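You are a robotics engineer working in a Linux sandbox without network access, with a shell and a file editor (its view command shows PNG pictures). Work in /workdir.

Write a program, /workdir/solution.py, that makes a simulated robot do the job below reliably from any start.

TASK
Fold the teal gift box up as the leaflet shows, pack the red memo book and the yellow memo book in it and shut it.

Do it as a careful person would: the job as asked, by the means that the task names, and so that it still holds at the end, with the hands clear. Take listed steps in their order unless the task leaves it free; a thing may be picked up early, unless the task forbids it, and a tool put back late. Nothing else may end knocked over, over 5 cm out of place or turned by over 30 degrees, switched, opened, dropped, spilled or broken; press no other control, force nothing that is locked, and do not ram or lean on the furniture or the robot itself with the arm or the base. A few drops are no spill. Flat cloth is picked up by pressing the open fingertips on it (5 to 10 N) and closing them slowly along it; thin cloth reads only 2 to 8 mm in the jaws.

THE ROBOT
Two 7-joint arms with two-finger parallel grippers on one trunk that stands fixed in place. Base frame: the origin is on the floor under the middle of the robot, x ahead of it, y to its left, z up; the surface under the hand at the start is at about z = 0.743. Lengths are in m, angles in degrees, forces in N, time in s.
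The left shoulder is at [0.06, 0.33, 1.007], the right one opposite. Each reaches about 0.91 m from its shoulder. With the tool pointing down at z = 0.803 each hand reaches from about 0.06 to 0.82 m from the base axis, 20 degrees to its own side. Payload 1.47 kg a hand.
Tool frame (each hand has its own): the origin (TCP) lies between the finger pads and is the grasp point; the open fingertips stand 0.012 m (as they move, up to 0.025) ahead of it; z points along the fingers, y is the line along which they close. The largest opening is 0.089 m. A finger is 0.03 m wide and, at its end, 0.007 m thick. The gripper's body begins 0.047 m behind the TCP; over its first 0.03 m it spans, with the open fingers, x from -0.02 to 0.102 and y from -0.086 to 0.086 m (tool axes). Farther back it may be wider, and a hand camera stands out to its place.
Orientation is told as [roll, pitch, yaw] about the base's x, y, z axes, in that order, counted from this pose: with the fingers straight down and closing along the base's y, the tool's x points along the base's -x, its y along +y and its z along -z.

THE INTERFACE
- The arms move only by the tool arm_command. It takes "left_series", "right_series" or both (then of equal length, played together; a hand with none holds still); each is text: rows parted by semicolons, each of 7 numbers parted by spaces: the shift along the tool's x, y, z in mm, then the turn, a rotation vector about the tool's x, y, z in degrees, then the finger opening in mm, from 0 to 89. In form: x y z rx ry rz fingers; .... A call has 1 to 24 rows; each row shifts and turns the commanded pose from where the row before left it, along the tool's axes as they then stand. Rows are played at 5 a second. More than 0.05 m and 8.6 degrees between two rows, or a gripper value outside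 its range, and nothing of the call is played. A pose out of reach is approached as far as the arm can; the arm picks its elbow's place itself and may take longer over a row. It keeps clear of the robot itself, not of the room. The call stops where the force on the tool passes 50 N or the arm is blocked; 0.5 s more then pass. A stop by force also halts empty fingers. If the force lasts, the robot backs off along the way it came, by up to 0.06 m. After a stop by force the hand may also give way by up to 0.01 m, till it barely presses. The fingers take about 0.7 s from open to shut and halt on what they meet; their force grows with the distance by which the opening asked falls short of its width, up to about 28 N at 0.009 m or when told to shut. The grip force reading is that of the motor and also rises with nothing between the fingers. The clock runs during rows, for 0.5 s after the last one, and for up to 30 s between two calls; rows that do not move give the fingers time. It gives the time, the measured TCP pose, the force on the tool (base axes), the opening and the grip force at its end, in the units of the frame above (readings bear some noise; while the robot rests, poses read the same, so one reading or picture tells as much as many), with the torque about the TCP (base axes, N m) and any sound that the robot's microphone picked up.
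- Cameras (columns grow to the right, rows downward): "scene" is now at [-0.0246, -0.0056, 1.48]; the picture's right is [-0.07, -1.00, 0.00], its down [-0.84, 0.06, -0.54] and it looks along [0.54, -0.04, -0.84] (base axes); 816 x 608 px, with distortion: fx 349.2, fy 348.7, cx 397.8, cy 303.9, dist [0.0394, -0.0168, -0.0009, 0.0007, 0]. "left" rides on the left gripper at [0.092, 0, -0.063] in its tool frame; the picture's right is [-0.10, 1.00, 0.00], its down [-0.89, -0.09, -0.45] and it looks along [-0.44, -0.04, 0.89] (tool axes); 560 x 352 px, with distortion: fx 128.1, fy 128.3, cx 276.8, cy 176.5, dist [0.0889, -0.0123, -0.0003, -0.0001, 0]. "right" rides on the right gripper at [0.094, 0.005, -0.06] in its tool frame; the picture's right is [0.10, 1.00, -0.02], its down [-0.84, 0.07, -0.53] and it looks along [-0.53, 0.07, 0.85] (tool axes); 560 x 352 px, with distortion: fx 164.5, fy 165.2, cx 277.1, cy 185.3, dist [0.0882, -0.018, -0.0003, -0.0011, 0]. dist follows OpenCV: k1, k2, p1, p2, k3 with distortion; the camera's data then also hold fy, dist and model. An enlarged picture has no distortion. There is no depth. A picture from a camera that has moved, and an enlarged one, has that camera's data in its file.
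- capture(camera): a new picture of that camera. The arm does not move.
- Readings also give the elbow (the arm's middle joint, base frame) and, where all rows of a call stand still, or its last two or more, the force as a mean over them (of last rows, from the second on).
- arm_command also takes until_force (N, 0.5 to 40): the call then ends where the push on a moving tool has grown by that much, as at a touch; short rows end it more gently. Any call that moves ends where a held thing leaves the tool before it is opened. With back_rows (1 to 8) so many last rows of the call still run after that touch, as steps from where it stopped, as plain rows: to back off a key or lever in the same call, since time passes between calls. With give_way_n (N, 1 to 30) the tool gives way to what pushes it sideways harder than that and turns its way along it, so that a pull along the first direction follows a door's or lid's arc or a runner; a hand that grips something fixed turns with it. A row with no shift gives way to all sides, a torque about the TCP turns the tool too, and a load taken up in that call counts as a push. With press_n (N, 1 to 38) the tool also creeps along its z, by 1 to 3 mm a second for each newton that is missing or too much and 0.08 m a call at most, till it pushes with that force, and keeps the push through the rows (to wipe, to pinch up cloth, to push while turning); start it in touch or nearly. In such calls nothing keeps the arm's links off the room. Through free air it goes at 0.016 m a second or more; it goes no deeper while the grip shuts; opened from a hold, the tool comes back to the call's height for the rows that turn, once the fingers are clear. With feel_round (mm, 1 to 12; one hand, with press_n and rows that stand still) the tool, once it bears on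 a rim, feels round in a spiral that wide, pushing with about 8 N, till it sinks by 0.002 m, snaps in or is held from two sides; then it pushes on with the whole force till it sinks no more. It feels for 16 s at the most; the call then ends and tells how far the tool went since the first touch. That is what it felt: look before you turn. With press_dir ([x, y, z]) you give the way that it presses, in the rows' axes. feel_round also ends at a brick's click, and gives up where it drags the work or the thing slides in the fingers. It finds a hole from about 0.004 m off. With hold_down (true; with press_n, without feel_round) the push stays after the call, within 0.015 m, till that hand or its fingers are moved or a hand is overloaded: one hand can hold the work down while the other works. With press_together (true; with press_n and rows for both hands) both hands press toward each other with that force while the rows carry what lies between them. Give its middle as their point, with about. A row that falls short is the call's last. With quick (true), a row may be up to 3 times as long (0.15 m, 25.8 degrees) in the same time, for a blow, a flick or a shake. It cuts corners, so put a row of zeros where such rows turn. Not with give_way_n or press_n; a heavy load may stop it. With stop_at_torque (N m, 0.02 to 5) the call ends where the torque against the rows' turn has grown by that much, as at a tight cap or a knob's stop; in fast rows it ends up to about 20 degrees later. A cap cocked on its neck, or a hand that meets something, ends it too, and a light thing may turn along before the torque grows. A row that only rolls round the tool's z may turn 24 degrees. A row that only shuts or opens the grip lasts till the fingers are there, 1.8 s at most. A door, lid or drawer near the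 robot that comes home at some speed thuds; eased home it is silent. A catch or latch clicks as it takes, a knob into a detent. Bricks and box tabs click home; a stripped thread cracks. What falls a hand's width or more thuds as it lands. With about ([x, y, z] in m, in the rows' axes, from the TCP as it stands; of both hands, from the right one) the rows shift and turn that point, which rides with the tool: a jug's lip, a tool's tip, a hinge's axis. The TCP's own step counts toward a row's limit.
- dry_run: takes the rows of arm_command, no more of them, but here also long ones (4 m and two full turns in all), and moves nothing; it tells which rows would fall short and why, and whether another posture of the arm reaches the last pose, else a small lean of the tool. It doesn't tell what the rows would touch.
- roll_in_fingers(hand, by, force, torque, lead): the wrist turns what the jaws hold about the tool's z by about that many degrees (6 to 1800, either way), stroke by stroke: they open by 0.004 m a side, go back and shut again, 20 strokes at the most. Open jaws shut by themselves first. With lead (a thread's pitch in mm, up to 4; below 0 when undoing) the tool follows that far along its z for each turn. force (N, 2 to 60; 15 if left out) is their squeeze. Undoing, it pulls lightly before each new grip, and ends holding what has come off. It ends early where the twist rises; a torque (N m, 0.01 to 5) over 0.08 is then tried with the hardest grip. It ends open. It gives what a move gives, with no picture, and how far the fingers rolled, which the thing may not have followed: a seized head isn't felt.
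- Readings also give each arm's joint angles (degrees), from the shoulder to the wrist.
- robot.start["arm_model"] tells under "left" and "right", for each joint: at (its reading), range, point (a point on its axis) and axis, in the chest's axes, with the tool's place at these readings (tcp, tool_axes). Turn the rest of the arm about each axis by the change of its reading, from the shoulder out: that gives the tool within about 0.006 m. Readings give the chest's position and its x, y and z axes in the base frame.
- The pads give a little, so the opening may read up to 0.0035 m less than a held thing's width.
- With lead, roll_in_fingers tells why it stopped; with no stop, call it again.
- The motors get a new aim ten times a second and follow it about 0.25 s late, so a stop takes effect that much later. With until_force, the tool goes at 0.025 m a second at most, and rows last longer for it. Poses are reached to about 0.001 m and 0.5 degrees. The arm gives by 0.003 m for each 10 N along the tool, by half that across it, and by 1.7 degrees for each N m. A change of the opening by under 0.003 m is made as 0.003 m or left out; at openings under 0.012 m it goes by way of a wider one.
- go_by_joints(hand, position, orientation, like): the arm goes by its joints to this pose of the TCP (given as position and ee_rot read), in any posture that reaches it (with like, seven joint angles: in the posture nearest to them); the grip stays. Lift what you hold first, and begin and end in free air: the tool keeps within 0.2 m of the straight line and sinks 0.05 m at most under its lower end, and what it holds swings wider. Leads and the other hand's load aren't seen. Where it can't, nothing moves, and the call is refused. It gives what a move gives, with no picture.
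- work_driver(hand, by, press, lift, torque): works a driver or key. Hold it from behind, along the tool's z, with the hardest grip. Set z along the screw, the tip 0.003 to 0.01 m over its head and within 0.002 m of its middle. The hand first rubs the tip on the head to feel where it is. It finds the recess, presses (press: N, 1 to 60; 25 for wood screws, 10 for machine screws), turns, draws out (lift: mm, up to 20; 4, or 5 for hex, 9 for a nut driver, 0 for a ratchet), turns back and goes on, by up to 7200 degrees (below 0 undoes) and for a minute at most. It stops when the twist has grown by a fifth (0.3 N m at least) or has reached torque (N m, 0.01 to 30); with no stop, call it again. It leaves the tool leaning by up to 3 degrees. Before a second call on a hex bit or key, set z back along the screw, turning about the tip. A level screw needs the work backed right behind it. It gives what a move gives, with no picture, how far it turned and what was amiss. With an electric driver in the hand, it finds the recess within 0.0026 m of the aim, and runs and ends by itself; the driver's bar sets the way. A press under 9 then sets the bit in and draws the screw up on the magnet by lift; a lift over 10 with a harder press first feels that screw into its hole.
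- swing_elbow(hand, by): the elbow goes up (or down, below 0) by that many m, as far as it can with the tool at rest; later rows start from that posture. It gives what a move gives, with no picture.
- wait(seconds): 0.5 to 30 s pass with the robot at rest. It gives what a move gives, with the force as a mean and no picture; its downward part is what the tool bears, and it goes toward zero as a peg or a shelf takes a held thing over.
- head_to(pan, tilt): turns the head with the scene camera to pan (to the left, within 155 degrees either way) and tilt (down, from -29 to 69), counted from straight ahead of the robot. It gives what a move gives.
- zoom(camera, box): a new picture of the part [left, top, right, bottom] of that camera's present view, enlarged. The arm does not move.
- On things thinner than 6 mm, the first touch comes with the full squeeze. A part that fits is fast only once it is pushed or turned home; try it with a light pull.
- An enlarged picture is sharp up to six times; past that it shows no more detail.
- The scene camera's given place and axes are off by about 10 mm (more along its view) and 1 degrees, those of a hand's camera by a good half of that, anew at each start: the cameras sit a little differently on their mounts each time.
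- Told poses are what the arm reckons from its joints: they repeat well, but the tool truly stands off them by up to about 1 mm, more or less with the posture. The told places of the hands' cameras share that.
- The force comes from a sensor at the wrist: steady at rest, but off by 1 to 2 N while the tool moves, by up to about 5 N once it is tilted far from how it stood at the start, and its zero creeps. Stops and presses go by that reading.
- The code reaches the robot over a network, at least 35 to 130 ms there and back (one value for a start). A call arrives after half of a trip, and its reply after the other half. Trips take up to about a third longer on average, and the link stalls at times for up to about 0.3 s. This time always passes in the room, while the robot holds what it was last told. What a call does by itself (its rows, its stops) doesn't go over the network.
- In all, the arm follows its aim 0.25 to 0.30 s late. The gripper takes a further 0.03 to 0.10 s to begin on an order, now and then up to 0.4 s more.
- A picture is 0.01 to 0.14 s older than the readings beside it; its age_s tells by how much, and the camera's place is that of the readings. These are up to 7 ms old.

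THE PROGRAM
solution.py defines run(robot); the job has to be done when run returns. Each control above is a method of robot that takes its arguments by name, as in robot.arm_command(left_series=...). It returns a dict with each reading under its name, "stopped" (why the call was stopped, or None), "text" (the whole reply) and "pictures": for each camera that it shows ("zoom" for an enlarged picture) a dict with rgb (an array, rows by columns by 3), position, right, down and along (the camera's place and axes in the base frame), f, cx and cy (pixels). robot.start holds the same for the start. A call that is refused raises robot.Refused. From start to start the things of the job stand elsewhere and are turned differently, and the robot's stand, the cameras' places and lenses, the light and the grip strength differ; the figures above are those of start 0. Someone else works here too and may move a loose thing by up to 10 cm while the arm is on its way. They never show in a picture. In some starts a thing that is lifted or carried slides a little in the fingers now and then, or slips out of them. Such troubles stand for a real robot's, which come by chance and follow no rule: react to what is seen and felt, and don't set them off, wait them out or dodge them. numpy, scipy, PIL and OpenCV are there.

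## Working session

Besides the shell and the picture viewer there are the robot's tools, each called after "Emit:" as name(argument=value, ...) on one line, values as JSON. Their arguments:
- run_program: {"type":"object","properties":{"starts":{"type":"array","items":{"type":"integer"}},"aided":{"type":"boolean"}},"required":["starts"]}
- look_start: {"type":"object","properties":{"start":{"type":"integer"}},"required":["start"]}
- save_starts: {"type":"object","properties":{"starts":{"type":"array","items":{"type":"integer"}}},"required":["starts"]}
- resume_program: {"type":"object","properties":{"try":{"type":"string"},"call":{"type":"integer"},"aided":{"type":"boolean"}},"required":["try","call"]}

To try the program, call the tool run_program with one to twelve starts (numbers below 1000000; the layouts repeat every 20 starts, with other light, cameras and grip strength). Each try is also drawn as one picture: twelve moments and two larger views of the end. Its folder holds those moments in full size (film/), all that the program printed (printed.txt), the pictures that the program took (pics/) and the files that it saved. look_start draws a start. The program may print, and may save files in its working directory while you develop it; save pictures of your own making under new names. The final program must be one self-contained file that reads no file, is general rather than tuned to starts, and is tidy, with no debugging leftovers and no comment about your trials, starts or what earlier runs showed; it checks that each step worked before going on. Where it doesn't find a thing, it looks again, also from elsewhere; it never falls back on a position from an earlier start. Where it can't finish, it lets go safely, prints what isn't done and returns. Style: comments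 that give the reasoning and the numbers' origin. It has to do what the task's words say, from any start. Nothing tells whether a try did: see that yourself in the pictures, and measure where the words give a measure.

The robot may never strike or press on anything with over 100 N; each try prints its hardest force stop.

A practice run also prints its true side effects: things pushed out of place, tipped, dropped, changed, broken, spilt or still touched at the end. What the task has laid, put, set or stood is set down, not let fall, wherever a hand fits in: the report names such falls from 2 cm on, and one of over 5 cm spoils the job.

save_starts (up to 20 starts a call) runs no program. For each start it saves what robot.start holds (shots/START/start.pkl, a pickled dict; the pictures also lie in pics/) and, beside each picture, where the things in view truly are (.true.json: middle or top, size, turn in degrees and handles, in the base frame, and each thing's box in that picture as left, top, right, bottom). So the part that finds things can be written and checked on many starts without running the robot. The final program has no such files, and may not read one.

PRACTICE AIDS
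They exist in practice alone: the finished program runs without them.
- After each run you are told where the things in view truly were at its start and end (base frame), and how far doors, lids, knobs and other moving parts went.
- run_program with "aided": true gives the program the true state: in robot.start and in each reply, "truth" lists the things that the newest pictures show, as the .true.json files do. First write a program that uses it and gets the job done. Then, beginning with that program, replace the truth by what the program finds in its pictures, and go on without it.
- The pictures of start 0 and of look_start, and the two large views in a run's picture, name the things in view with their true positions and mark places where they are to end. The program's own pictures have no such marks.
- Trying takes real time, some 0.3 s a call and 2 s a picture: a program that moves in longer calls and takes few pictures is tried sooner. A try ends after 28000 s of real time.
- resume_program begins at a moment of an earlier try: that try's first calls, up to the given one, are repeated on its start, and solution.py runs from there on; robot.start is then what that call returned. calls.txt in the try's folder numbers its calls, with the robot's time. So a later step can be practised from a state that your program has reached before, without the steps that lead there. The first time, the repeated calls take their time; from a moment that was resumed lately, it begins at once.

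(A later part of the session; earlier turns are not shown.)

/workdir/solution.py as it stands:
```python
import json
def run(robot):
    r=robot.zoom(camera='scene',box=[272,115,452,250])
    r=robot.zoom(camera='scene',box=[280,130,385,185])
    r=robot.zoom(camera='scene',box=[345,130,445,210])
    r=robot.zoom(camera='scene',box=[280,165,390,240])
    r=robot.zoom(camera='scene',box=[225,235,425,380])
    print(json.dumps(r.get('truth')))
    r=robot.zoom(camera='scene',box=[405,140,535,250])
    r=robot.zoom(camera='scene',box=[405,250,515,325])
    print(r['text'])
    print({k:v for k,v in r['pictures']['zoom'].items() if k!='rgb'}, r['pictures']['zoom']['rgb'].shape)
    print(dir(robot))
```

View /workdir/runs/002_start4/pics/001_zoom.png

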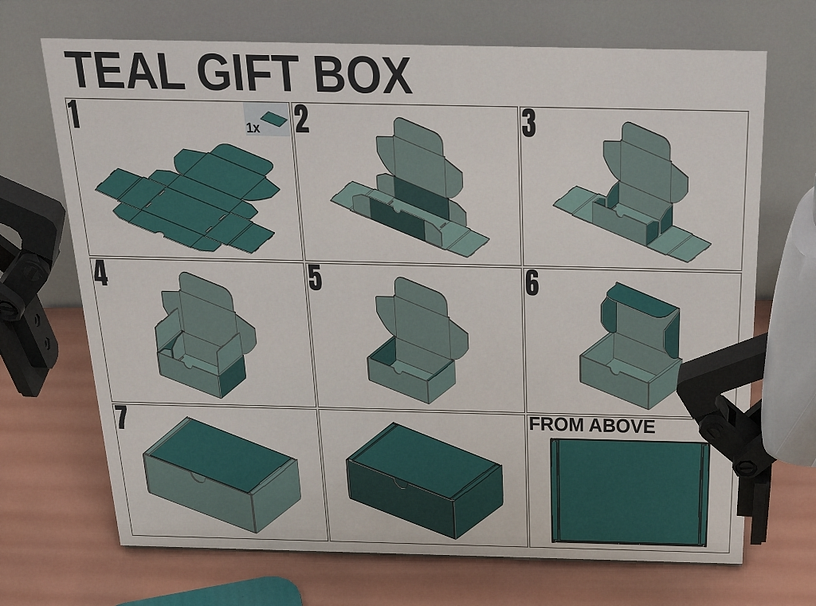

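View /workdir/runs/002_start4/pics/002_zoom.png

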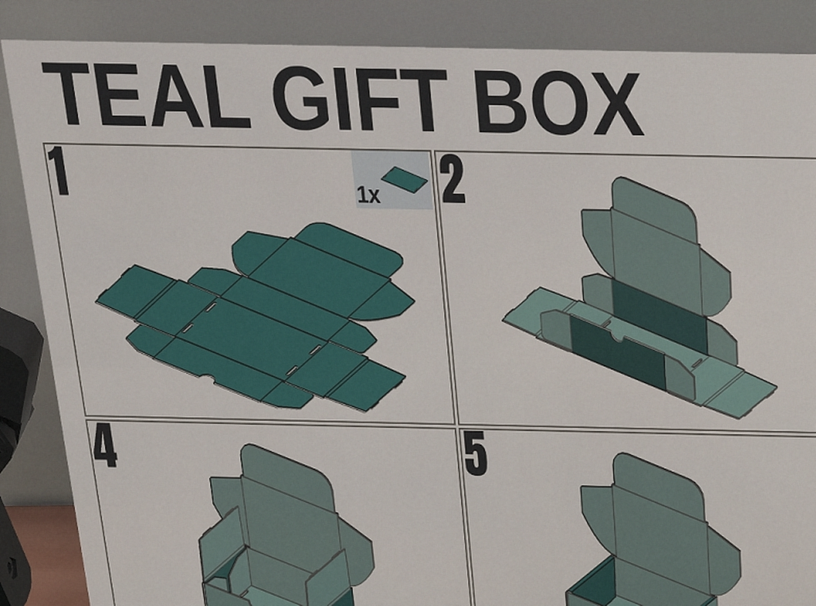

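View /workdir/runs/002_start4/pics/003_zoom.png

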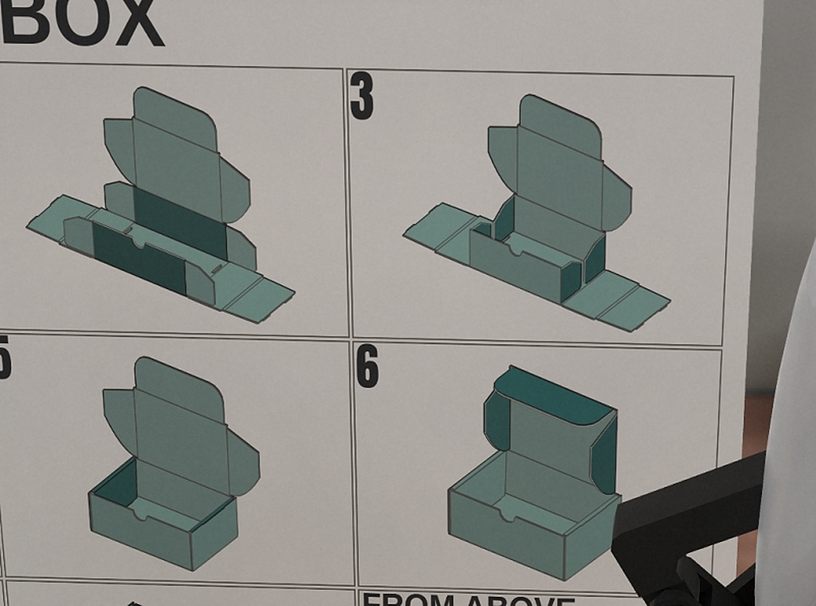

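View /workdir/runs/002_start4/pics/004_zoom.png

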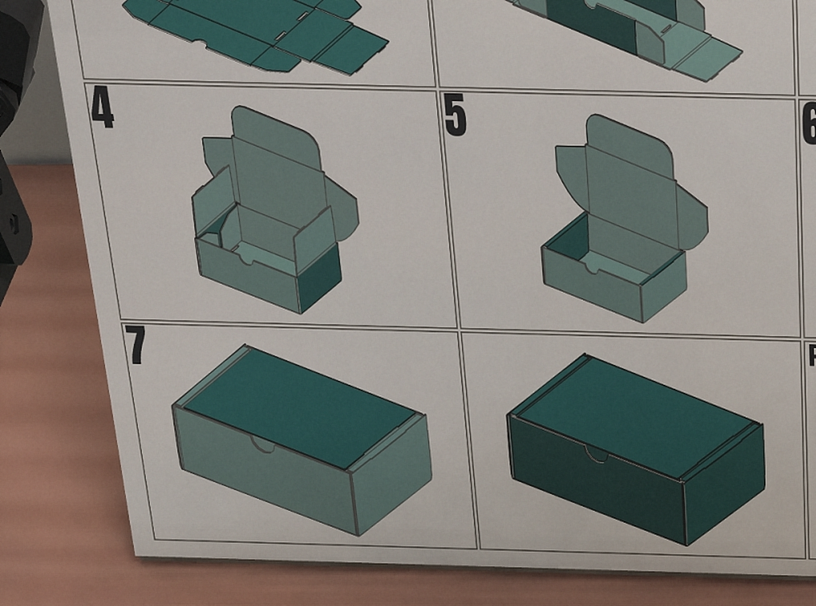

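View /workdir/runs/002_start4/pics/005_zoom.png

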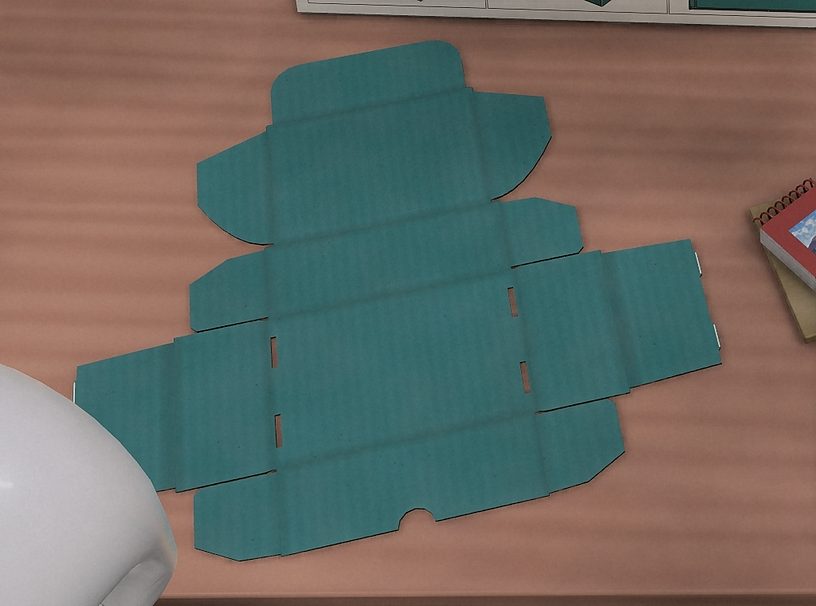

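View /workdir/runs/002_start4/pics/006_zoom.png

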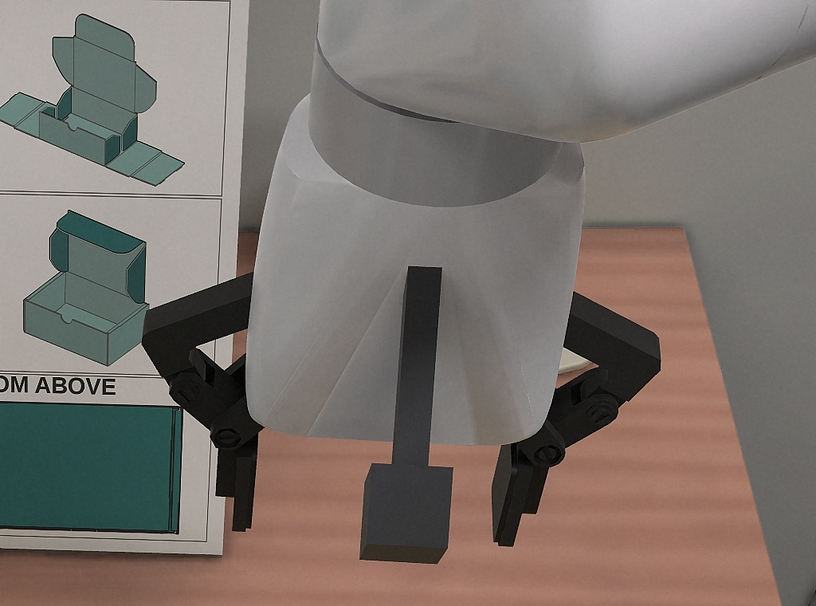

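View /workdir/runs/002_start4/pics/007_zoom.png

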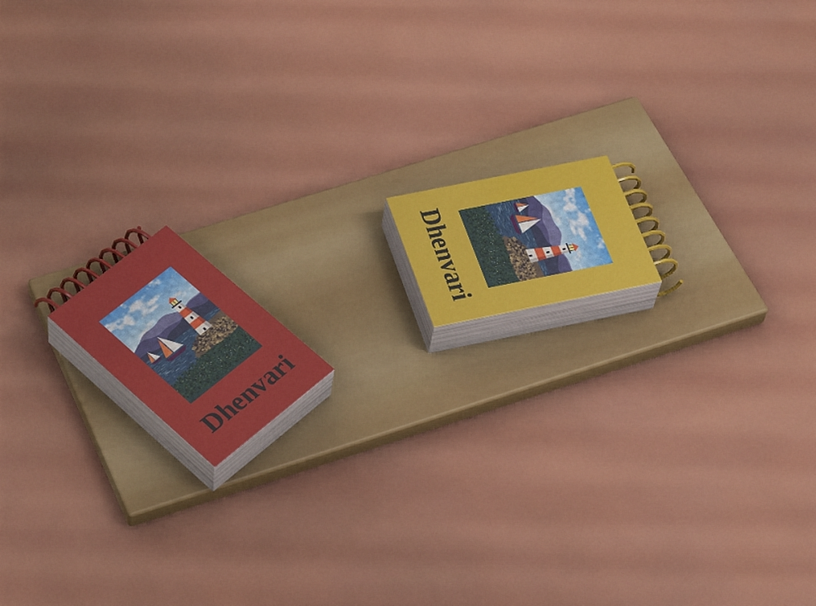

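View /workdir/runs/002_start4/film.png

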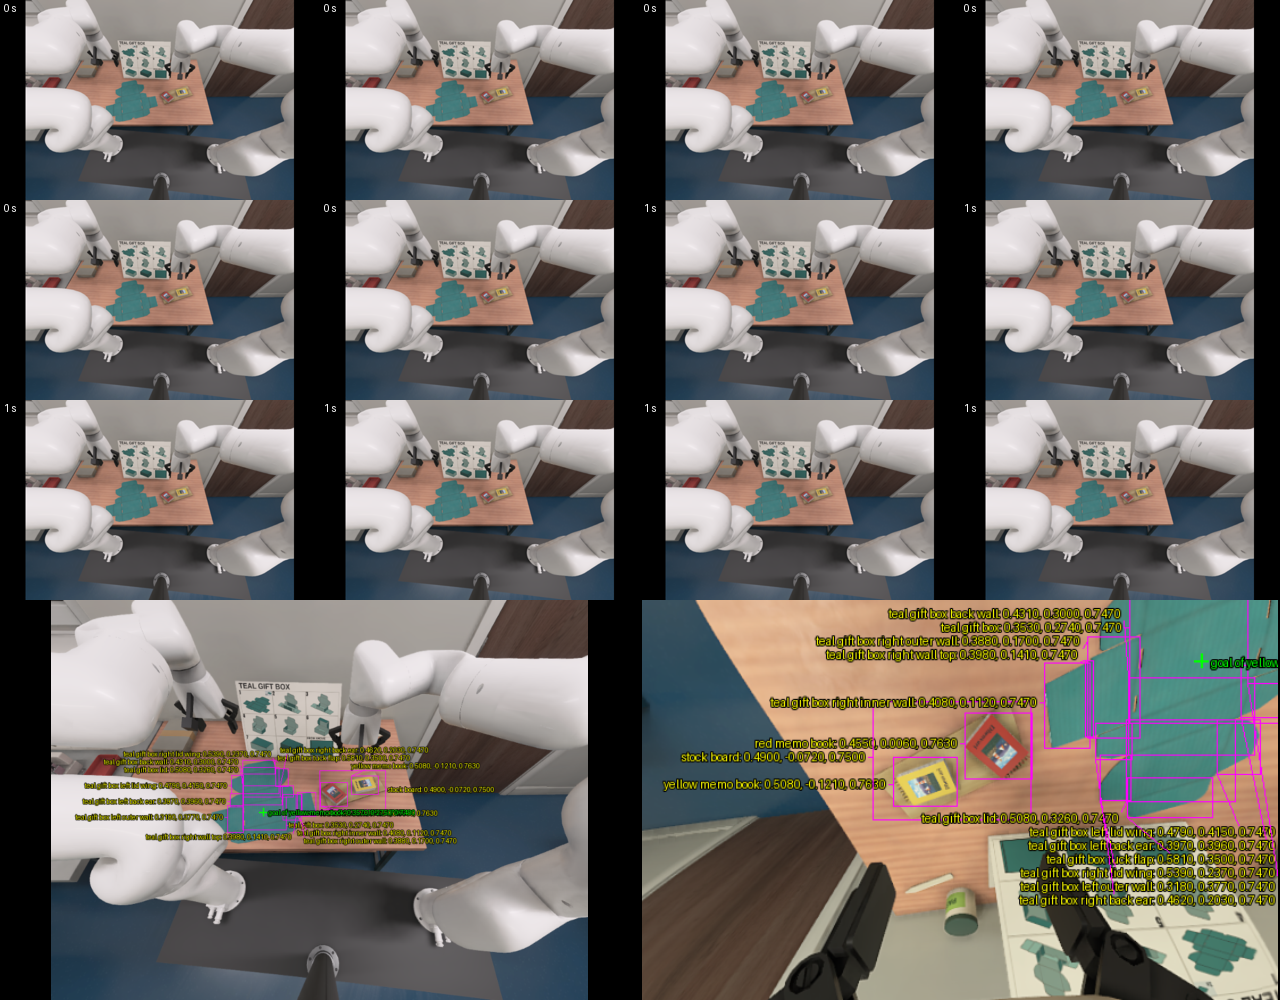

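```bash
cd /workdir; pip list 2>/dev/null | head -40; cat > geo0.py <<'EOF'
import json,glob,numpy as np,collections
D=collections.defaultdict(list)
for s in range(20):
    T={}
    for f in glob.glob(f'shots/{s}/pics/*.true.json'):
        for t in json.load(open(f))['things']: T[t['name']]=t
    b=T['teal gift box']; c=np.array(b['centre']); a=np.radians(b['yaw']+90)
    R=np.array([[np.cos(a),-np.sin(a),0],[np.sin(a),np.cos(a),0],[0,0,1]])
    for n,t in T.items():
        if 'pivot' in t:
            D[n[14:]].append(np.r_[((np.array(t['pivot'])-c)@R)[:2],((np.array(t['centre'])-c)@R)[:2]]*1000)
for n in sorted(D): print(f'{n:18s}',len(D[n]),np.mean(D[n],0).round(1),np.std(D[n],0).round(1))
EOF
python3 geo0.py; cat runs/002_start4/pics/005_zoom.json
cat > rect0.py <<'EOF'
import json,numpy as np,cv2
c=json.load(open('runs/002_start4/pics/005_zoom.json')); im=cv2.imread('runs/002_start4/pics/005_zoom.png')
a=np.radians(19);R=np.array([[np.cos(a),-np.sin(a),0],[np.sin(a),np.cos(a),0],[0,0,1]])
k=2.5
vv,uu=np.meshgrid(230-np.arange(460*k)/k,290-np.arange(430*k)/k)
P=np.stack([uu,vv,0*uu],-1)/1000@R.T+[0.353,0.274,0.748]-c['position']
z=P@c['along'];x=P@c['right']/z*c['f']+c['cx'];y=P@c['down']/z*c['f']+c['cy']
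cv2.imwrite('pics/rect.png',cv2.remap(im,x.astype('f4'),y.astype('f4'),cv2.INTER_CUBIC))
EOF
python3 rect0.py
```

```text
back wall          19 [53.5 -0.  81.9 -0. ] [0.3 0.5 0.4 0.6]
front wall         15 [-53.8   0.  -81.8   0.1] [0.4 0.3 0.3 0.4]
left back ear      19 [ 82.4  78.3  80.1 101.7] [0.6 0.7 0.8 0.5]
left front ear     14 [-82.5  78.3 -80.5 101.9] [0.5 0.4 0.7 0.4]
left inner wall    14 [-1.000e-01  1.426e+02 -1.000e-01  1.706e+02] [0.7 0.4 0.9 0.4]
left lid wing      15 [162.   72.3 164.3  93.6] [0.6 1.  0.6 0.9]
left outer wall    20 [-1.000e-01  8.060e+01 -0.000e+00  1.094e+02] [0.6 0.4 0.7 0.5]
left wall top      19 [-1.000e-01  1.378e+02 -1.000e-01  1.402e+02] [0.8 0.3 0.8 0.4]
lid                13 [110.4  -0.2 162.8  -0.3] [0.3 0.7 0.5 1. ]
right back ear     17 [  82.2  -78.5   80.  -102.1] [0.4 0.6 0.5 0.6]
right front ear    8 [ -82.7  -78.2  -80.5 -101.8] [0.2 0.4 0.4 0.4]
right inner wall   8 [  -0.6 -143.    -0.8 -170.9] [0.7 0.3 0.6 0.3]
right lid wing     9 [161.7 -72.6 164.2 -94. ] [0.3 0.9 0.6 1. ]
right outer wall   17 [  -0.2  -80.8   -0.2 -109.5] [0.5 0.5 0.5 0.4]
right wall top     11 [  -0.2 -138.1   -0.2 -140.4] [0.6 0.4 0.6 0.2]
tuck flap          4 [215.   -1.1 240.2  -1.1] [0.2 1.4 0.3 1.4]
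{"position": [-0.0254, 0.0062, 1.4791], "right": [0.0815, -0.9967, 0.0], "down": [-0.8456, -0.0691, -0.5293], "along": [0.5275, 0.0431, -0.8484], "f": 1337.4, "cx": 773.9, "cy": 291.6, "age_s": 0.03}
```

View /workdir/pics/rect.png

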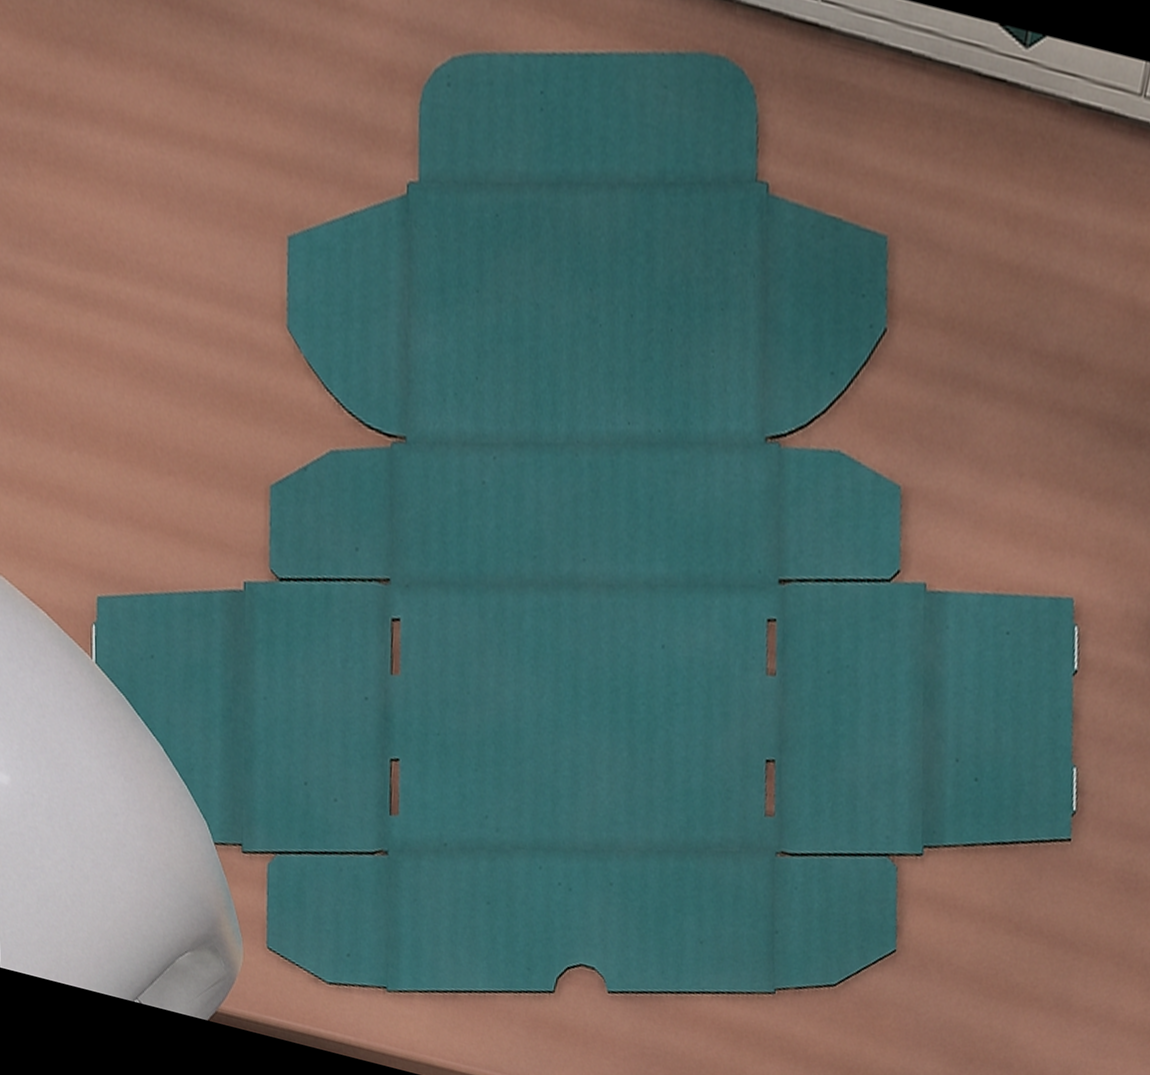

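```bash
mkdir -p /workdir/src /workdir/exp; cd /workdir
cat > src/lib0.py <<'EOF'
import json, time
import numpy as np, cv2
from scipy.spatial.transform import Rotation as Rot
DOWN = np.diag([-1.0, 1.0, -1.0])
def unit(v):
    v = np.asarray(v, float); return v / np.linalg.norm(v)
def rot(axis, deg): return Rot.from_rotvec(unit(axis) * np.radians(deg)).as_matrix()
def pose(R=np.eye(3), p=(0, 0, 0)):
    T = np.eye(4); T[:3, :3] = R; T[:3, 3] = p; return T
def shift(x=0, y=0, z=0): return pose(p=(x, y, z))
def about(point, axis, deg):
    R = rot(axis, deg); point = np.asarray(point, float); return pose(R, point - R @ point)
inv = np.linalg.inv
X, Y, Z = np.eye(3)
def tip_ahead(w):
    y = 35.465 - (88.9 - w) / 2
    return 12 + np.sqrt(55 ** 2 - y * y) - 42.04
def tool(tip, z, x, w=0, off=(0,0,0)):
    """TCP pose with the fingertip point (plus off, tool axes) at tip."""
    z = unit(z); y = unit(np.cross(z, x)); x = np.cross(y, z)
    R = np.stack([x, y, z], 1)
    return pose(R, np.asarray(tip, float) - R @ (np.array([0, 0, tip_ahead(w)]) + off))
def interp(A, B, t):
    r = Rot.from_matrix(A[:3, :3].T @ B[:3, :3]).as_rotvec()
    return pose(A[:3, :3] @ Rot.from_rotvec(r * t).as_matrix(), A[:3, 3] * (1 - t) + B[:3, 3] * t)
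def gap(A, B):
    return np.linalg.norm(A[:3, 3] - B[:3, 3]), np.degrees(Rot.from_matrix(A[:3, :3].T @ B[:3, :3]).magnitude())
SH={'front wall':'F','back wall':'B','left outer wall':'LO','right outer wall':'RO','left wall top':'LT','right wall top':'RT','left inner wall':'LI','right inner wall':'RI','left front ear':'LFE','right front ear':'RFE','left back ear':'LBE','right back ear':'RBE','lid':'LID','left lid wing':'LW','right lid wing':'RW','tuck flap':'TK'}
class Bot:
    def __init__(s, robot):
        s.robot = robot; s.r = robot.start; s.truth = {}; s.n = 0
        s.take(robot.start)
        s.cmd = {h: s.meas(h) for h in ('left', 'right')}
        s.w = {h: min(89, s.r[h + '_gripper_width'] * 1000) for h in s.cmd}
        for h in s.w:
            if s.w[h] < 4: s.w[h] = 0
        s.shots = []
    def take(s, r):
        if 'left_position' in r: s.r = r
        s.fresh = set()
        for t in r.get('truth') or []:
            s.truth[t['name']] = t; s.fresh.add(t['name'])
        return r
    def call(s, name, **k):
        s.n += 1
        r = s.take(getattr(s.robot, name)(**k))
        if r.get('stopped'): print('  [%d] stopped:' % s.n, r['stopped'][:150])
        for l in r['text'].split('\n'):
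            if 'sound' in l or 'click' in l or 'thud' in l: print('  [%d]' % s.n, l)
        return r
    def meas(s, h):
        return pose(Rot.from_euler('xyz', s.r[h + '_ee_rot'], degrees=True).as_matrix() @ DOWN, np.array(s.r[h + '_position']) * 1000)
    def force(s, h): return np.array(s.r[h + '_wrist_force'])
    def box(s):
        b = s.truth['teal gift box']
        return pose(rot(Z, b['yaw'] + 90), np.array(b['centre']) * 1000 - [0, 0, 1])
    def steps(s, h, way, mm, deg):
        out = []; A, wa = s.cmd[h], s.w[h]
        for item in way:
            B, wb = item if isinstance(item, tuple) else (item, wa)
            d, a = gap(A, B); n = max(1, int(np.ceil(max(d / mm, a / deg) - 1e-6)))
            out += [(interp(A, B, i / n), wa + (wb - wa) * i / n) for i in range(1, n + 1)]
            A, wa = B, wb
        return out
    def go(s, mm=30, deg=8, left=None, right=None, **opt):
        ways = {h: s.steps(h, w if isinstance(w, list) else [w], mm, deg) for h, w in (('left', left), ('right', right)) if w is not None}
        n = max(map(len, ways.values()))
        for w in ways.values(): w += [w[-1]] * (n - len(w))
        for i in range(0, n, 24):
            k = {}
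            for h, w in ways.items():
                rows = []; A = s.meas(h) if s.from_meas else s.cmd[h]
                for B, wb in w[i:i + 24]:
                    D = inv(A) @ B
                    rv = Rot.from_matrix(D[:3, :3]).as_rotvec(degrees=True)
                    if np.linalg.norm(rv) > 8.55 or np.linalg.norm(D[:3,3]) > 49.5:
                        f = min(8.55 / (np.linalg.norm(rv)+1e-9), 49.5 / (np.linalg.norm(D[:3,3])+1e-9)); D = interp(np.eye(4), D, f); rv = rv * f
                    rows.append(' '.join('%.3f' % v for v in (*D[:3, 3], *rv, wb))); A = A @ D
                s.cmd[h], s.w[h] = B, wb
                k[h + '_series'] = '; '.join(rows)
            r = s.call('arm_command', **k, **opt)
            if r['stopped'] or opt:
                for h in ways: s.cmd[h] = s.meas(h)
                if r['stopped']: break
            for h in ways:
                d, a = gap(s.cmd[h], s.meas(h))
                if d > 3 or a > 2: print('  [%d] %s off by %.1f mm %.1f deg' % (s.n, h, d, a), s.r[h + '_joint angles'])
        return r
    from_meas = False
    def snap(s, label, at=None, half=190, cam='scene'):
        c = s.robot.start['pictures'].get('scene') if cam == 'scene' and not hasattr(s, 'sc') else getattr(s, 'sc', None)
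        if c is None or cam != 'scene':
            c = s.call('capture', camera=cam)['pictures'][cam]
        if cam == 'scene': s.sc = c
        at = s.box()[:3, 3] + [30, 0, 30] if at is None else np.asarray(at)[:3]
        P = at / 1000 - c['position']; z = P @ c['along']
        u, v = P @ c['right'] / z * c['f'] + c['cx'], P @ c['down'] / z * c['f'] + c['cy']; a = half / 1000 / z * c['f']
        H, W = c['rgb'].shape[:2]
        r = s.call('zoom', camera=cam, box=[int(max(0, u - a)), int(max(0, v - a * .75)), int(min(W, u + a)), int(min(H, v + a * .75))])
        im = r['pictures']['zoom']['rgb'][:, :, ::-1].copy()
        cv2.putText(im, '%d %s' % (s.n, label), (8, 30), 0, 1, (0, 255, 255), 2)
        cv2.imwrite('s%03d.jpg' % s.n, im)
        s.say(label)
    def say(s, label=''):
        b = s.truth.get('teal gift box', {})
        print('[%d] %s |' % (s.n, label), ' '.join('%s=%.0f' % (v, s.truth['teal gift box ' + k]['now']) for k, v in SH.items() if 'teal gift box ' + k in s.fresh and abs(s.truth['teal gift box ' + k]['now']) > .4), '|', b.get('centre'), b.get('yaw'), b.get('tilt'), 'FL', s.force('left'), 'FR', s.force('right'))
EOF
cat > exp/e1.py <<'EOF'
def run(robot):
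    b = Bot(robot); B = b.box()
    r = b.go(left=(tool([330, 60, 1150], [0.3,-1,-0.2], [-0.4,0,-1]), 0), right=tool([400,-300,1000],-Z,-X,89))
    print(r['text']); print(r.keys(), r['pictures'].keys(), r.get('truth') is not None)
    b.snap('closed', at=[330, 120, 1160], half=110)
    b.snap('closed', at=[330, 80, 1155], half=45)
    b.go(left=(b.cmd['left'], 30))
    b.snap('30', at=[330, 80, 1155], half=55)
    b.go(left=b.cmd['left'] @ pose(rot(Z, -90)))
    b.snap('side', at=[330, 120, 1160], half=130)
    b.snap('side', at=[330, 80, 1155], half=55)
    print(b.r['left_joint angles'])
    b.go(left=(B @ tool([0, 0, 20], -Z, X), 0))
    print(b.r['left_joint angles'], inv(b.cmd['left']) @ b.meas('left'))
    r = b.go(left=B @ tool([0, 0, -10], -Z, X), mm=2, until_force=3)
    print(r['text'])
    print((inv(B) @ b.meas('left'))[:3, 3] - [0, 0, tip_ahead(0)])
    for i in range(3):
        r = b.go(left=b.cmd['left']); print((inv(B) @ b.meas('left'))[:3, 3] - [0, 0, tip_ahead(0)], b.force('left'))
    for i in range(4):
        r = b.go(left=b.cmd['left'] @ shift(z=1)); print((inv(B) @ b.meas('left'))[:3, 3] - [0, 0, tip_ahead(0)], b.force('left'))
    for i in range(2):
        r = b.go(right=b.cmd['right'] @ shift(z=1)); print('r', (inv(B) @ b.meas('left'))[:3, 3] - [0, 0, tip_ahead(0)], b.force('left'))
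    for i in range(8):
        r = b.go(left=b.cmd['left'] @ shift(z=-1)); print((inv(B) @ b.meas('left'))[:3, 3] - [0, 0, tip_ahead(0)], b.force('left'))
    b.go(left=b.cmd['left'] @ shift(z=-50))
EOF
cat > mk.sh <<'EOF'
#!/bin/bash
cd /workdir; cat src/lib0.py "$@" > solution.py; python3 -m py_compile solution.py
EOF
cat > mont.py <<'EOF'
import sys,glob,cv2,numpy as np,os
# usage: mont.py [cols] [width] [first] [last] ; newest run unless RUN is set
run=os.environ.get('RUN') or sorted(glob.glob('/workdir/runs/*'),key=lambda p:int(os.path.basename(p).split('_')[0]))[-1]
a=[int(x) for x in sys.argv[1:]]+[None]*4
cols=a[0] or 3; w=a[1] or 520
fs=sorted(glob.glob(run+'/**/s[0-9]*.jpg',recursive=True))[a[2]:a[3]]
h=int(w*.745); rows=-(-len(fs)//cols); M=np.zeros((rows*h,cols*w,3),np.uint8)
for i,f in enumerate(fs):
    im=cv2.imread(f); k=min(w/im.shape[1],h/im.shape[0]); im=cv2.resize(im,None,fx=k,fy=k,interpolation=cv2.INTER_AREA)[:h,:w]
    M[i//cols*h:i//cols*h+im.shape[0],i%cols*w:i%cols*w+im.shape[1]]=im
cv2.imwrite('/workdir/pics/m.png',M); print(run,len(fs))
EOF
chmod +x mk.sh; ./mk.sh exp/e1.py
```

```text
(no output)
```

Emit:
run_program(starts=[12], aided=true)

```text
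start 12: the program ran to its end; ended at 30 s after 28 calls; force stops 0; side effects: none; picture: runs/003_start12/film.png
truly, at the start (base frame, m): teal gift box middle [0.437, 0.099, 0.736], turned -86.0 degrees; red memo book middle [0.435, -0.299, 0.753], turned -137.0 degrees; teal gift box inside top [0.441, 0.099, 0.737], turned -86.0 degrees; yellow memo book middle [0.467, -0.211, 0.753], turned -166.0 degrees; stock board middle [0.452, -0.254, 0.74], turned -19.0 degrees; teal gift box left outer wall middle [0.428, 0.208, 0.736], turned to -0.0 degrees (shut 90.0, open 0.0); teal gift box left wall top middle [0.426, 0.239, 0.736], turned to 0.0 degrees (shut 90.0, open 0.0); teal gift box left back ear middle [0.509, 0.206, 0.736], turned to 0.0 degrees (shut 90.0, open 0.0); teal gift box left front ear middle [0.349, 0.194, 0.736], turned to -0.0 degrees (shut 90.0, open 0.0); teal gift box back wall middle [0.518, 0.105, 0.736], turned to -0.0 degrees (shut 90.0, open 0.0); teal gift box front wall middle [0.355, 0.093, 0.736], turned to 0.0 degrees (shut 90.0, open 0.0); teal gift box left inner wall middle [0.424, 0.269, 0.736], turned to 0.0 degrees (shut 90.0, open 0.0); teal gift box left lid wing middle [0.594, 0.204, 0.736], turned to 0.0 degrees (shut 90.0, open 0.0); teal gift box right outer wall middle [0.445, -0.01, 0.736], turned to -0.0 degrees (shut 90.0, open 0.0); teal gift box lid middle [0.599, 0.111, 0.736], turned to -0.0 degrees (shut 90.0, open 0.0); teal gift box right back ear middle [0.524, 0.003, 0.736], turned to 0.0 degrees (shut 90.0, open 0.0)
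truly, at the end (base frame, m): teal gift box middle [0.437, 0.099, 0.736], turned -86.0 degrees; red memo book middle [0.435, -0.299, 0.753], turned -137.0 degrees; teal gift box inside top [0.441, 0.099, 0.737], turned -86.0 degrees; yellow memo book middle [0.467, -0.211, 0.753], turned -166.0 degrees; teal gift box back wall middle [0.519, 0.105, 0.736], turned to -0.0 degrees (shut 90.0, open 0.0); teal gift box front wall middle [0.355, 0.093, 0.736], turned to 0.0 degrees (shut 90.0, open 0.0); teal gift box left outer wall middle [0.429, 0.208, 0.736], turned to -0.0 degrees (shut 90.0, open 0.0); teal gift box right outer wall middle [0.445, -0.01, 0.736], turned to -0.0 degrees (shut 90.0, open 0.0); teal gift box left back ear middle [0.509, 0.206, 0.736], turned to 0.0 degrees (shut 90.0, open 0.0); teal gift box left front ear middle [0.349, 0.194, 0.736], turned to 0.0 degrees (shut 90.0, open 0.0); teal gift box right back ear middle [0.524, 0.003, 0.736], turned to 0.0 degrees (shut 90.0, open 0.0); teal gift box right front ear middle [0.364, -0.009, 0.736], turned to 0.0 degrees (shut 90.0, open 0.0); teal gift box left wall top middle [0.426, 0.239, 0.736], turned to -0.0 degrees (shut 90.0, open 0.0); teal gift box right wall top middle [0.447, -0.041, 0.736], turned to -0.0 degrees (shut 90.0, open 0.0); teal gift box lid middle [0.599, 0.111, 0.736], turned to 0.0 degrees (shut 90.0, open 0.0); teal gift box left inner wall middle [0.424, 0.269, 0.736], turned to 0.0 degrees (shut 90.0, open 0.0)
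truly, parts that move: teal gift box left outer wall turns from 90 (shut) to 0 (open) degrees: -0 at the start, -0 to -0 on the way, -0 at the end; teal gift box left wall top turns from 90 (shut) to 0 (open) degrees: 0 at the start, 0 to 0 on the way, -0 at the end; teal gift box left back ear turns from 90 (shut) to 0 (open) degrees: 0 at the start, 0 to 0 on the way, 0 at the end; teal gift box left front ear turns from 90 (shut) to 0 (open) degrees: -0 at the start, -0 to -0 on the way, 0 at the end; teal gift box back wall turns from 90 (shut) to 0 (open) degrees: -0 at the start, -0 to -0 on the way, -0 at the end; teal gift box front wall turns from 90 (shut) to 0 (open) degrees: 0 at the start, 0 to 0 on the way, 0 at the end; teal gift box left inner wall turns from 90 (shut) to 0 (open) degrees: 0 at the start, 0 to 0 on the way, 0 at the end; teal gift box left lid wing turns from 90 (shut) to 0 (open) degrees: 0 at the start, 0 to 0 on the way, 0 at the end
.8, 10.4, -102.2]
[-96.4, -23.0, 129.0, 133.1, 31.2, 36.1, 12.9] [[ 9.99998477e-01  4.40631158e-16 -1.74532837e-03  2.48342342e-01]
 [-3.96906609e-16  1.00000000e+00  1.07333962e-16 -6.84343540e-01]
 [ 1.74532837e-03 -1.15533300e-16  9.99998477e-01  6.21125818e-01]
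 [ 0.00000000e+00  0.00000000e+00  0.00000000e+00  1.00000000e+00]]
  [10] stopped: stopped in row 11 (left hand): the force on the tool changed by as much as was asked; the commanded pose now lies on the row's line, as far along as t
clock: 15.2
left_position: [0.4373, 0.099, 0.7616]
left_ee_rot: [-0.1, 0.1, -176.0]
left_wrist_force: [-0.5, 0.0, 0.8]
left_moment: [0.03, -0.02, 0.0]
left_gripper_width: 0.0
left_finger_force: 21.8
left_joint angles: [-98.5, -25.9, 131.9, 132.8, 35.0, 34.3, 10.3]
left_elbow: [0.1221, 0.178, 1.255]
right_position: [0.3999, -0.3, 1.0122]
right_ee_rot: [0.0, 0.0, 0.0]
right_wrist_force: [0.1, -0.3, 0.1]
right_moment: [0.04, 0.01, 0.01]
right_gripper_width: 0.089
right_finger_force: 0.1
right_joint angles: [82.3, -56.8, -52.7, 131.2, -41.8, 91.2, -134.5]
right_elbow: [0.071, -0.5609, 1.1939]
left joints allow a turn about the tool's z of: [210.0, -180.0]
chest position: [0.0, -0.0001, 1.007]
chest axes: [[1.0, 0.0, 0.0], [0.0, 1.0, 0.0], [0.0, 0.0, 1.0]]
head pan, tilt: [-3.9, 57.7]
stopped in row 11 (left hand): the force on the tool changed by as much as was asked; the commanded pose now lies on the row's line, as far along as the tool got
[ 0.29926922 -0.02092694  2.37887418]
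[ 0.29926922 -0.02092694  2.37887418] [-0.3  0.   0.3]
[ 0.29926922 -0.02092694  2.37887418] [-0.3 -0.1  0.3]
[ 0.29926922 -0.02092694  2.37887418] [-0.2  0.   0.2]
[ 0.29926922 -0.02092694  2.37887418] [-1.   0.3  2.6]
[ 0.29926922 -0.02092694  2.27887418] [-2.1  0.9  5.5]
[ 0.29926922 -0.02092694  2.17887418] [-3.3  1.3  8.1]
  [17] left off by 3.8 mm 0.2 deg [-98.6, -26.0, 131.9, 132.7, 35.2, 34.4, 10.2]
[ 0.39902562 -0.02790259  2.17887418] [-4.1  1.9 10.7]
r [ 0.39902562 -0.02790259  2.17887418] [-4.   2.  10.7]
r [ 0.39902562 -0.02790259  2.17887418] [-4.2  1.8 10.9]
[ 0.39902562 -0.02790259  2.17887418] [-3.1  1.4  8.4]
[ 0.39902562 -0.02790259  2.27887418] [-2.2  1.   5.8]
[ 0.39902562 -0.02790259  2.27887418] [-1.   0.3  3. ]
[ 0.29229357 -0.12068335  2.37887418] [ 0.  -0.2  0.4]
[0.40600127 0.07185382 3.27887418] [-0.2 -0.3  0. ]
[0.41297691 0.17161022 4.57887418] [-0.2 -0.2  0. ]
[0.22043975 0.28531792 5.37887418] [-0.2 -0.5 -0.1]
[0.2274154  0.38507433 6.47887418] [-0.2 -0.5  0. ]
```

```bash
cd /workdir; python3 mont.py 3 640; head -c 2500 runs/003*/printed.txt
```

```text
/workdir/runs/003_start12 5
clock: 3.0
left_position: [0.3226, 0.0829, 1.1543]
left_ee_rot: [-61.7, -66.7, -9.3]
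left_wrist_force: [0.4, 3.6, 0.9]
left_moment: [0.03, 0.05, -0.22]
left_gripper_width: 0.0
left_finger_force: 21.9
left_joint angles: [81.1, -84.4, -53.8, 166.3, -41.3, 13.7, -171.7]
left_elbow: [0.0569, 0.6221, 1.066]
right_position: [0.3999, -0.3001, 1.0122]
right_ee_rot: [0.0, 0.0, 0.0]
right_wrist_force: [0.1, -0.1, -0.2]
right_moment: [0.02, 0.02, 0.01]
right_gripper_width: 0.089
right_finger_force: 0.0
right_joint angles: [82.3, -56.8, -52.7, 131.2, -41.8, 91.2, -134.4]
right_elbow: [0.071, -0.5609, 1.1939]
left joints allow a turn about the tool's z of: [20.0, -360.0]
right joints allow a turn about the tool's z of: [350.0, -70.0]
chest position: [0.0001, -0.0001, 1.007]
chest axes: [[1.0, 0.0, -0.0001], [0.0, 1.0, 0.0], [0.0001, 0.0, 1.0]]
head pan, tilt: [-3.9, 57.7]
dict_keys(['stopped', 'text', 'clock', 'left_position', 'left_ee_rot', 'left_wrist_force', 'left_moment', 'left_gripper_width', 'left_finger_force', 'left_joint angles', 'left_elbow', 'right_position', 'right_ee_rot', 'right_wrist_force', 'right_moment', 'right_gripper_width', 'right_finger_force', 'right_joint angles', 'right_elbow', "left joints allow a turn about the tool's z of", "right joints allow a turn about the tool's z of", 'chest position', 'chest axes', 'head pan, tilt', 'truth', 'pictures']) dict_keys([]) True
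[2] closed |  | [0.437, 0.099, 0.736] -86.0 0 FL [0.4 3.6 0.9] FR [ 0.1 -0.1 -0.2]
[3] closed |  | [0.437, 0.099, 0.736] -86.0 0 FL [0.4 3.6 0.9] FR [ 0.1 -0.1 -0.2]
[5] 30 |  | [0.437, 0.099, 0.736] -86.0 0 FL [0.2 3.8 0.9] FR [ 0.2  0.1 -0.1]
[7] side |  | [0.437, 0.099, 0.736] -86.0 0 FL [0.2 3.4 0.5] FR [0.  0.1 0.1]
[8] side |  | [0.437, 0.099, 0.736] -86.0 0 FL [0.2 3.4 0.5] FR [0.  0.1 0.1]
[75.9, -79.3, -45.4, 168.1, -11.8, 10.4, -102.2]
[-96.4, -23.0, 129.0, 133.1, 31.2, 36.1, 12.9] [[ 9.99998477e-01  4.40631158e-16 -1.74532837e-03  2.48342342e-01]
 [-3.96906609e-16  1.00000000e+00  1.07333962e-16 -6.84343540e-01]
 [ 1.74532837e-03 -1.15533300e-16  9.99998477e-01  6.21125818e-01]
 [ 0.00000000e+00  0.00000000e+00  0.00000000e+00  1.00000000e+00]]
  [10] stopped: stopped in row 11 (left hand): the force on the tool changed by as much as was asked; the commanded pose now lies on the row's line, as far along as t
clock: 15.2
left_position: [0.4373, 0.099, 0.7616]
left_ee_rot: [-0.1, 0.1, -176.0]
left_wrist_force: [-0.5, 0.0, 0.8]
left_moment: [0.03, -0.02, 0.0]
left_gripper_wi
```

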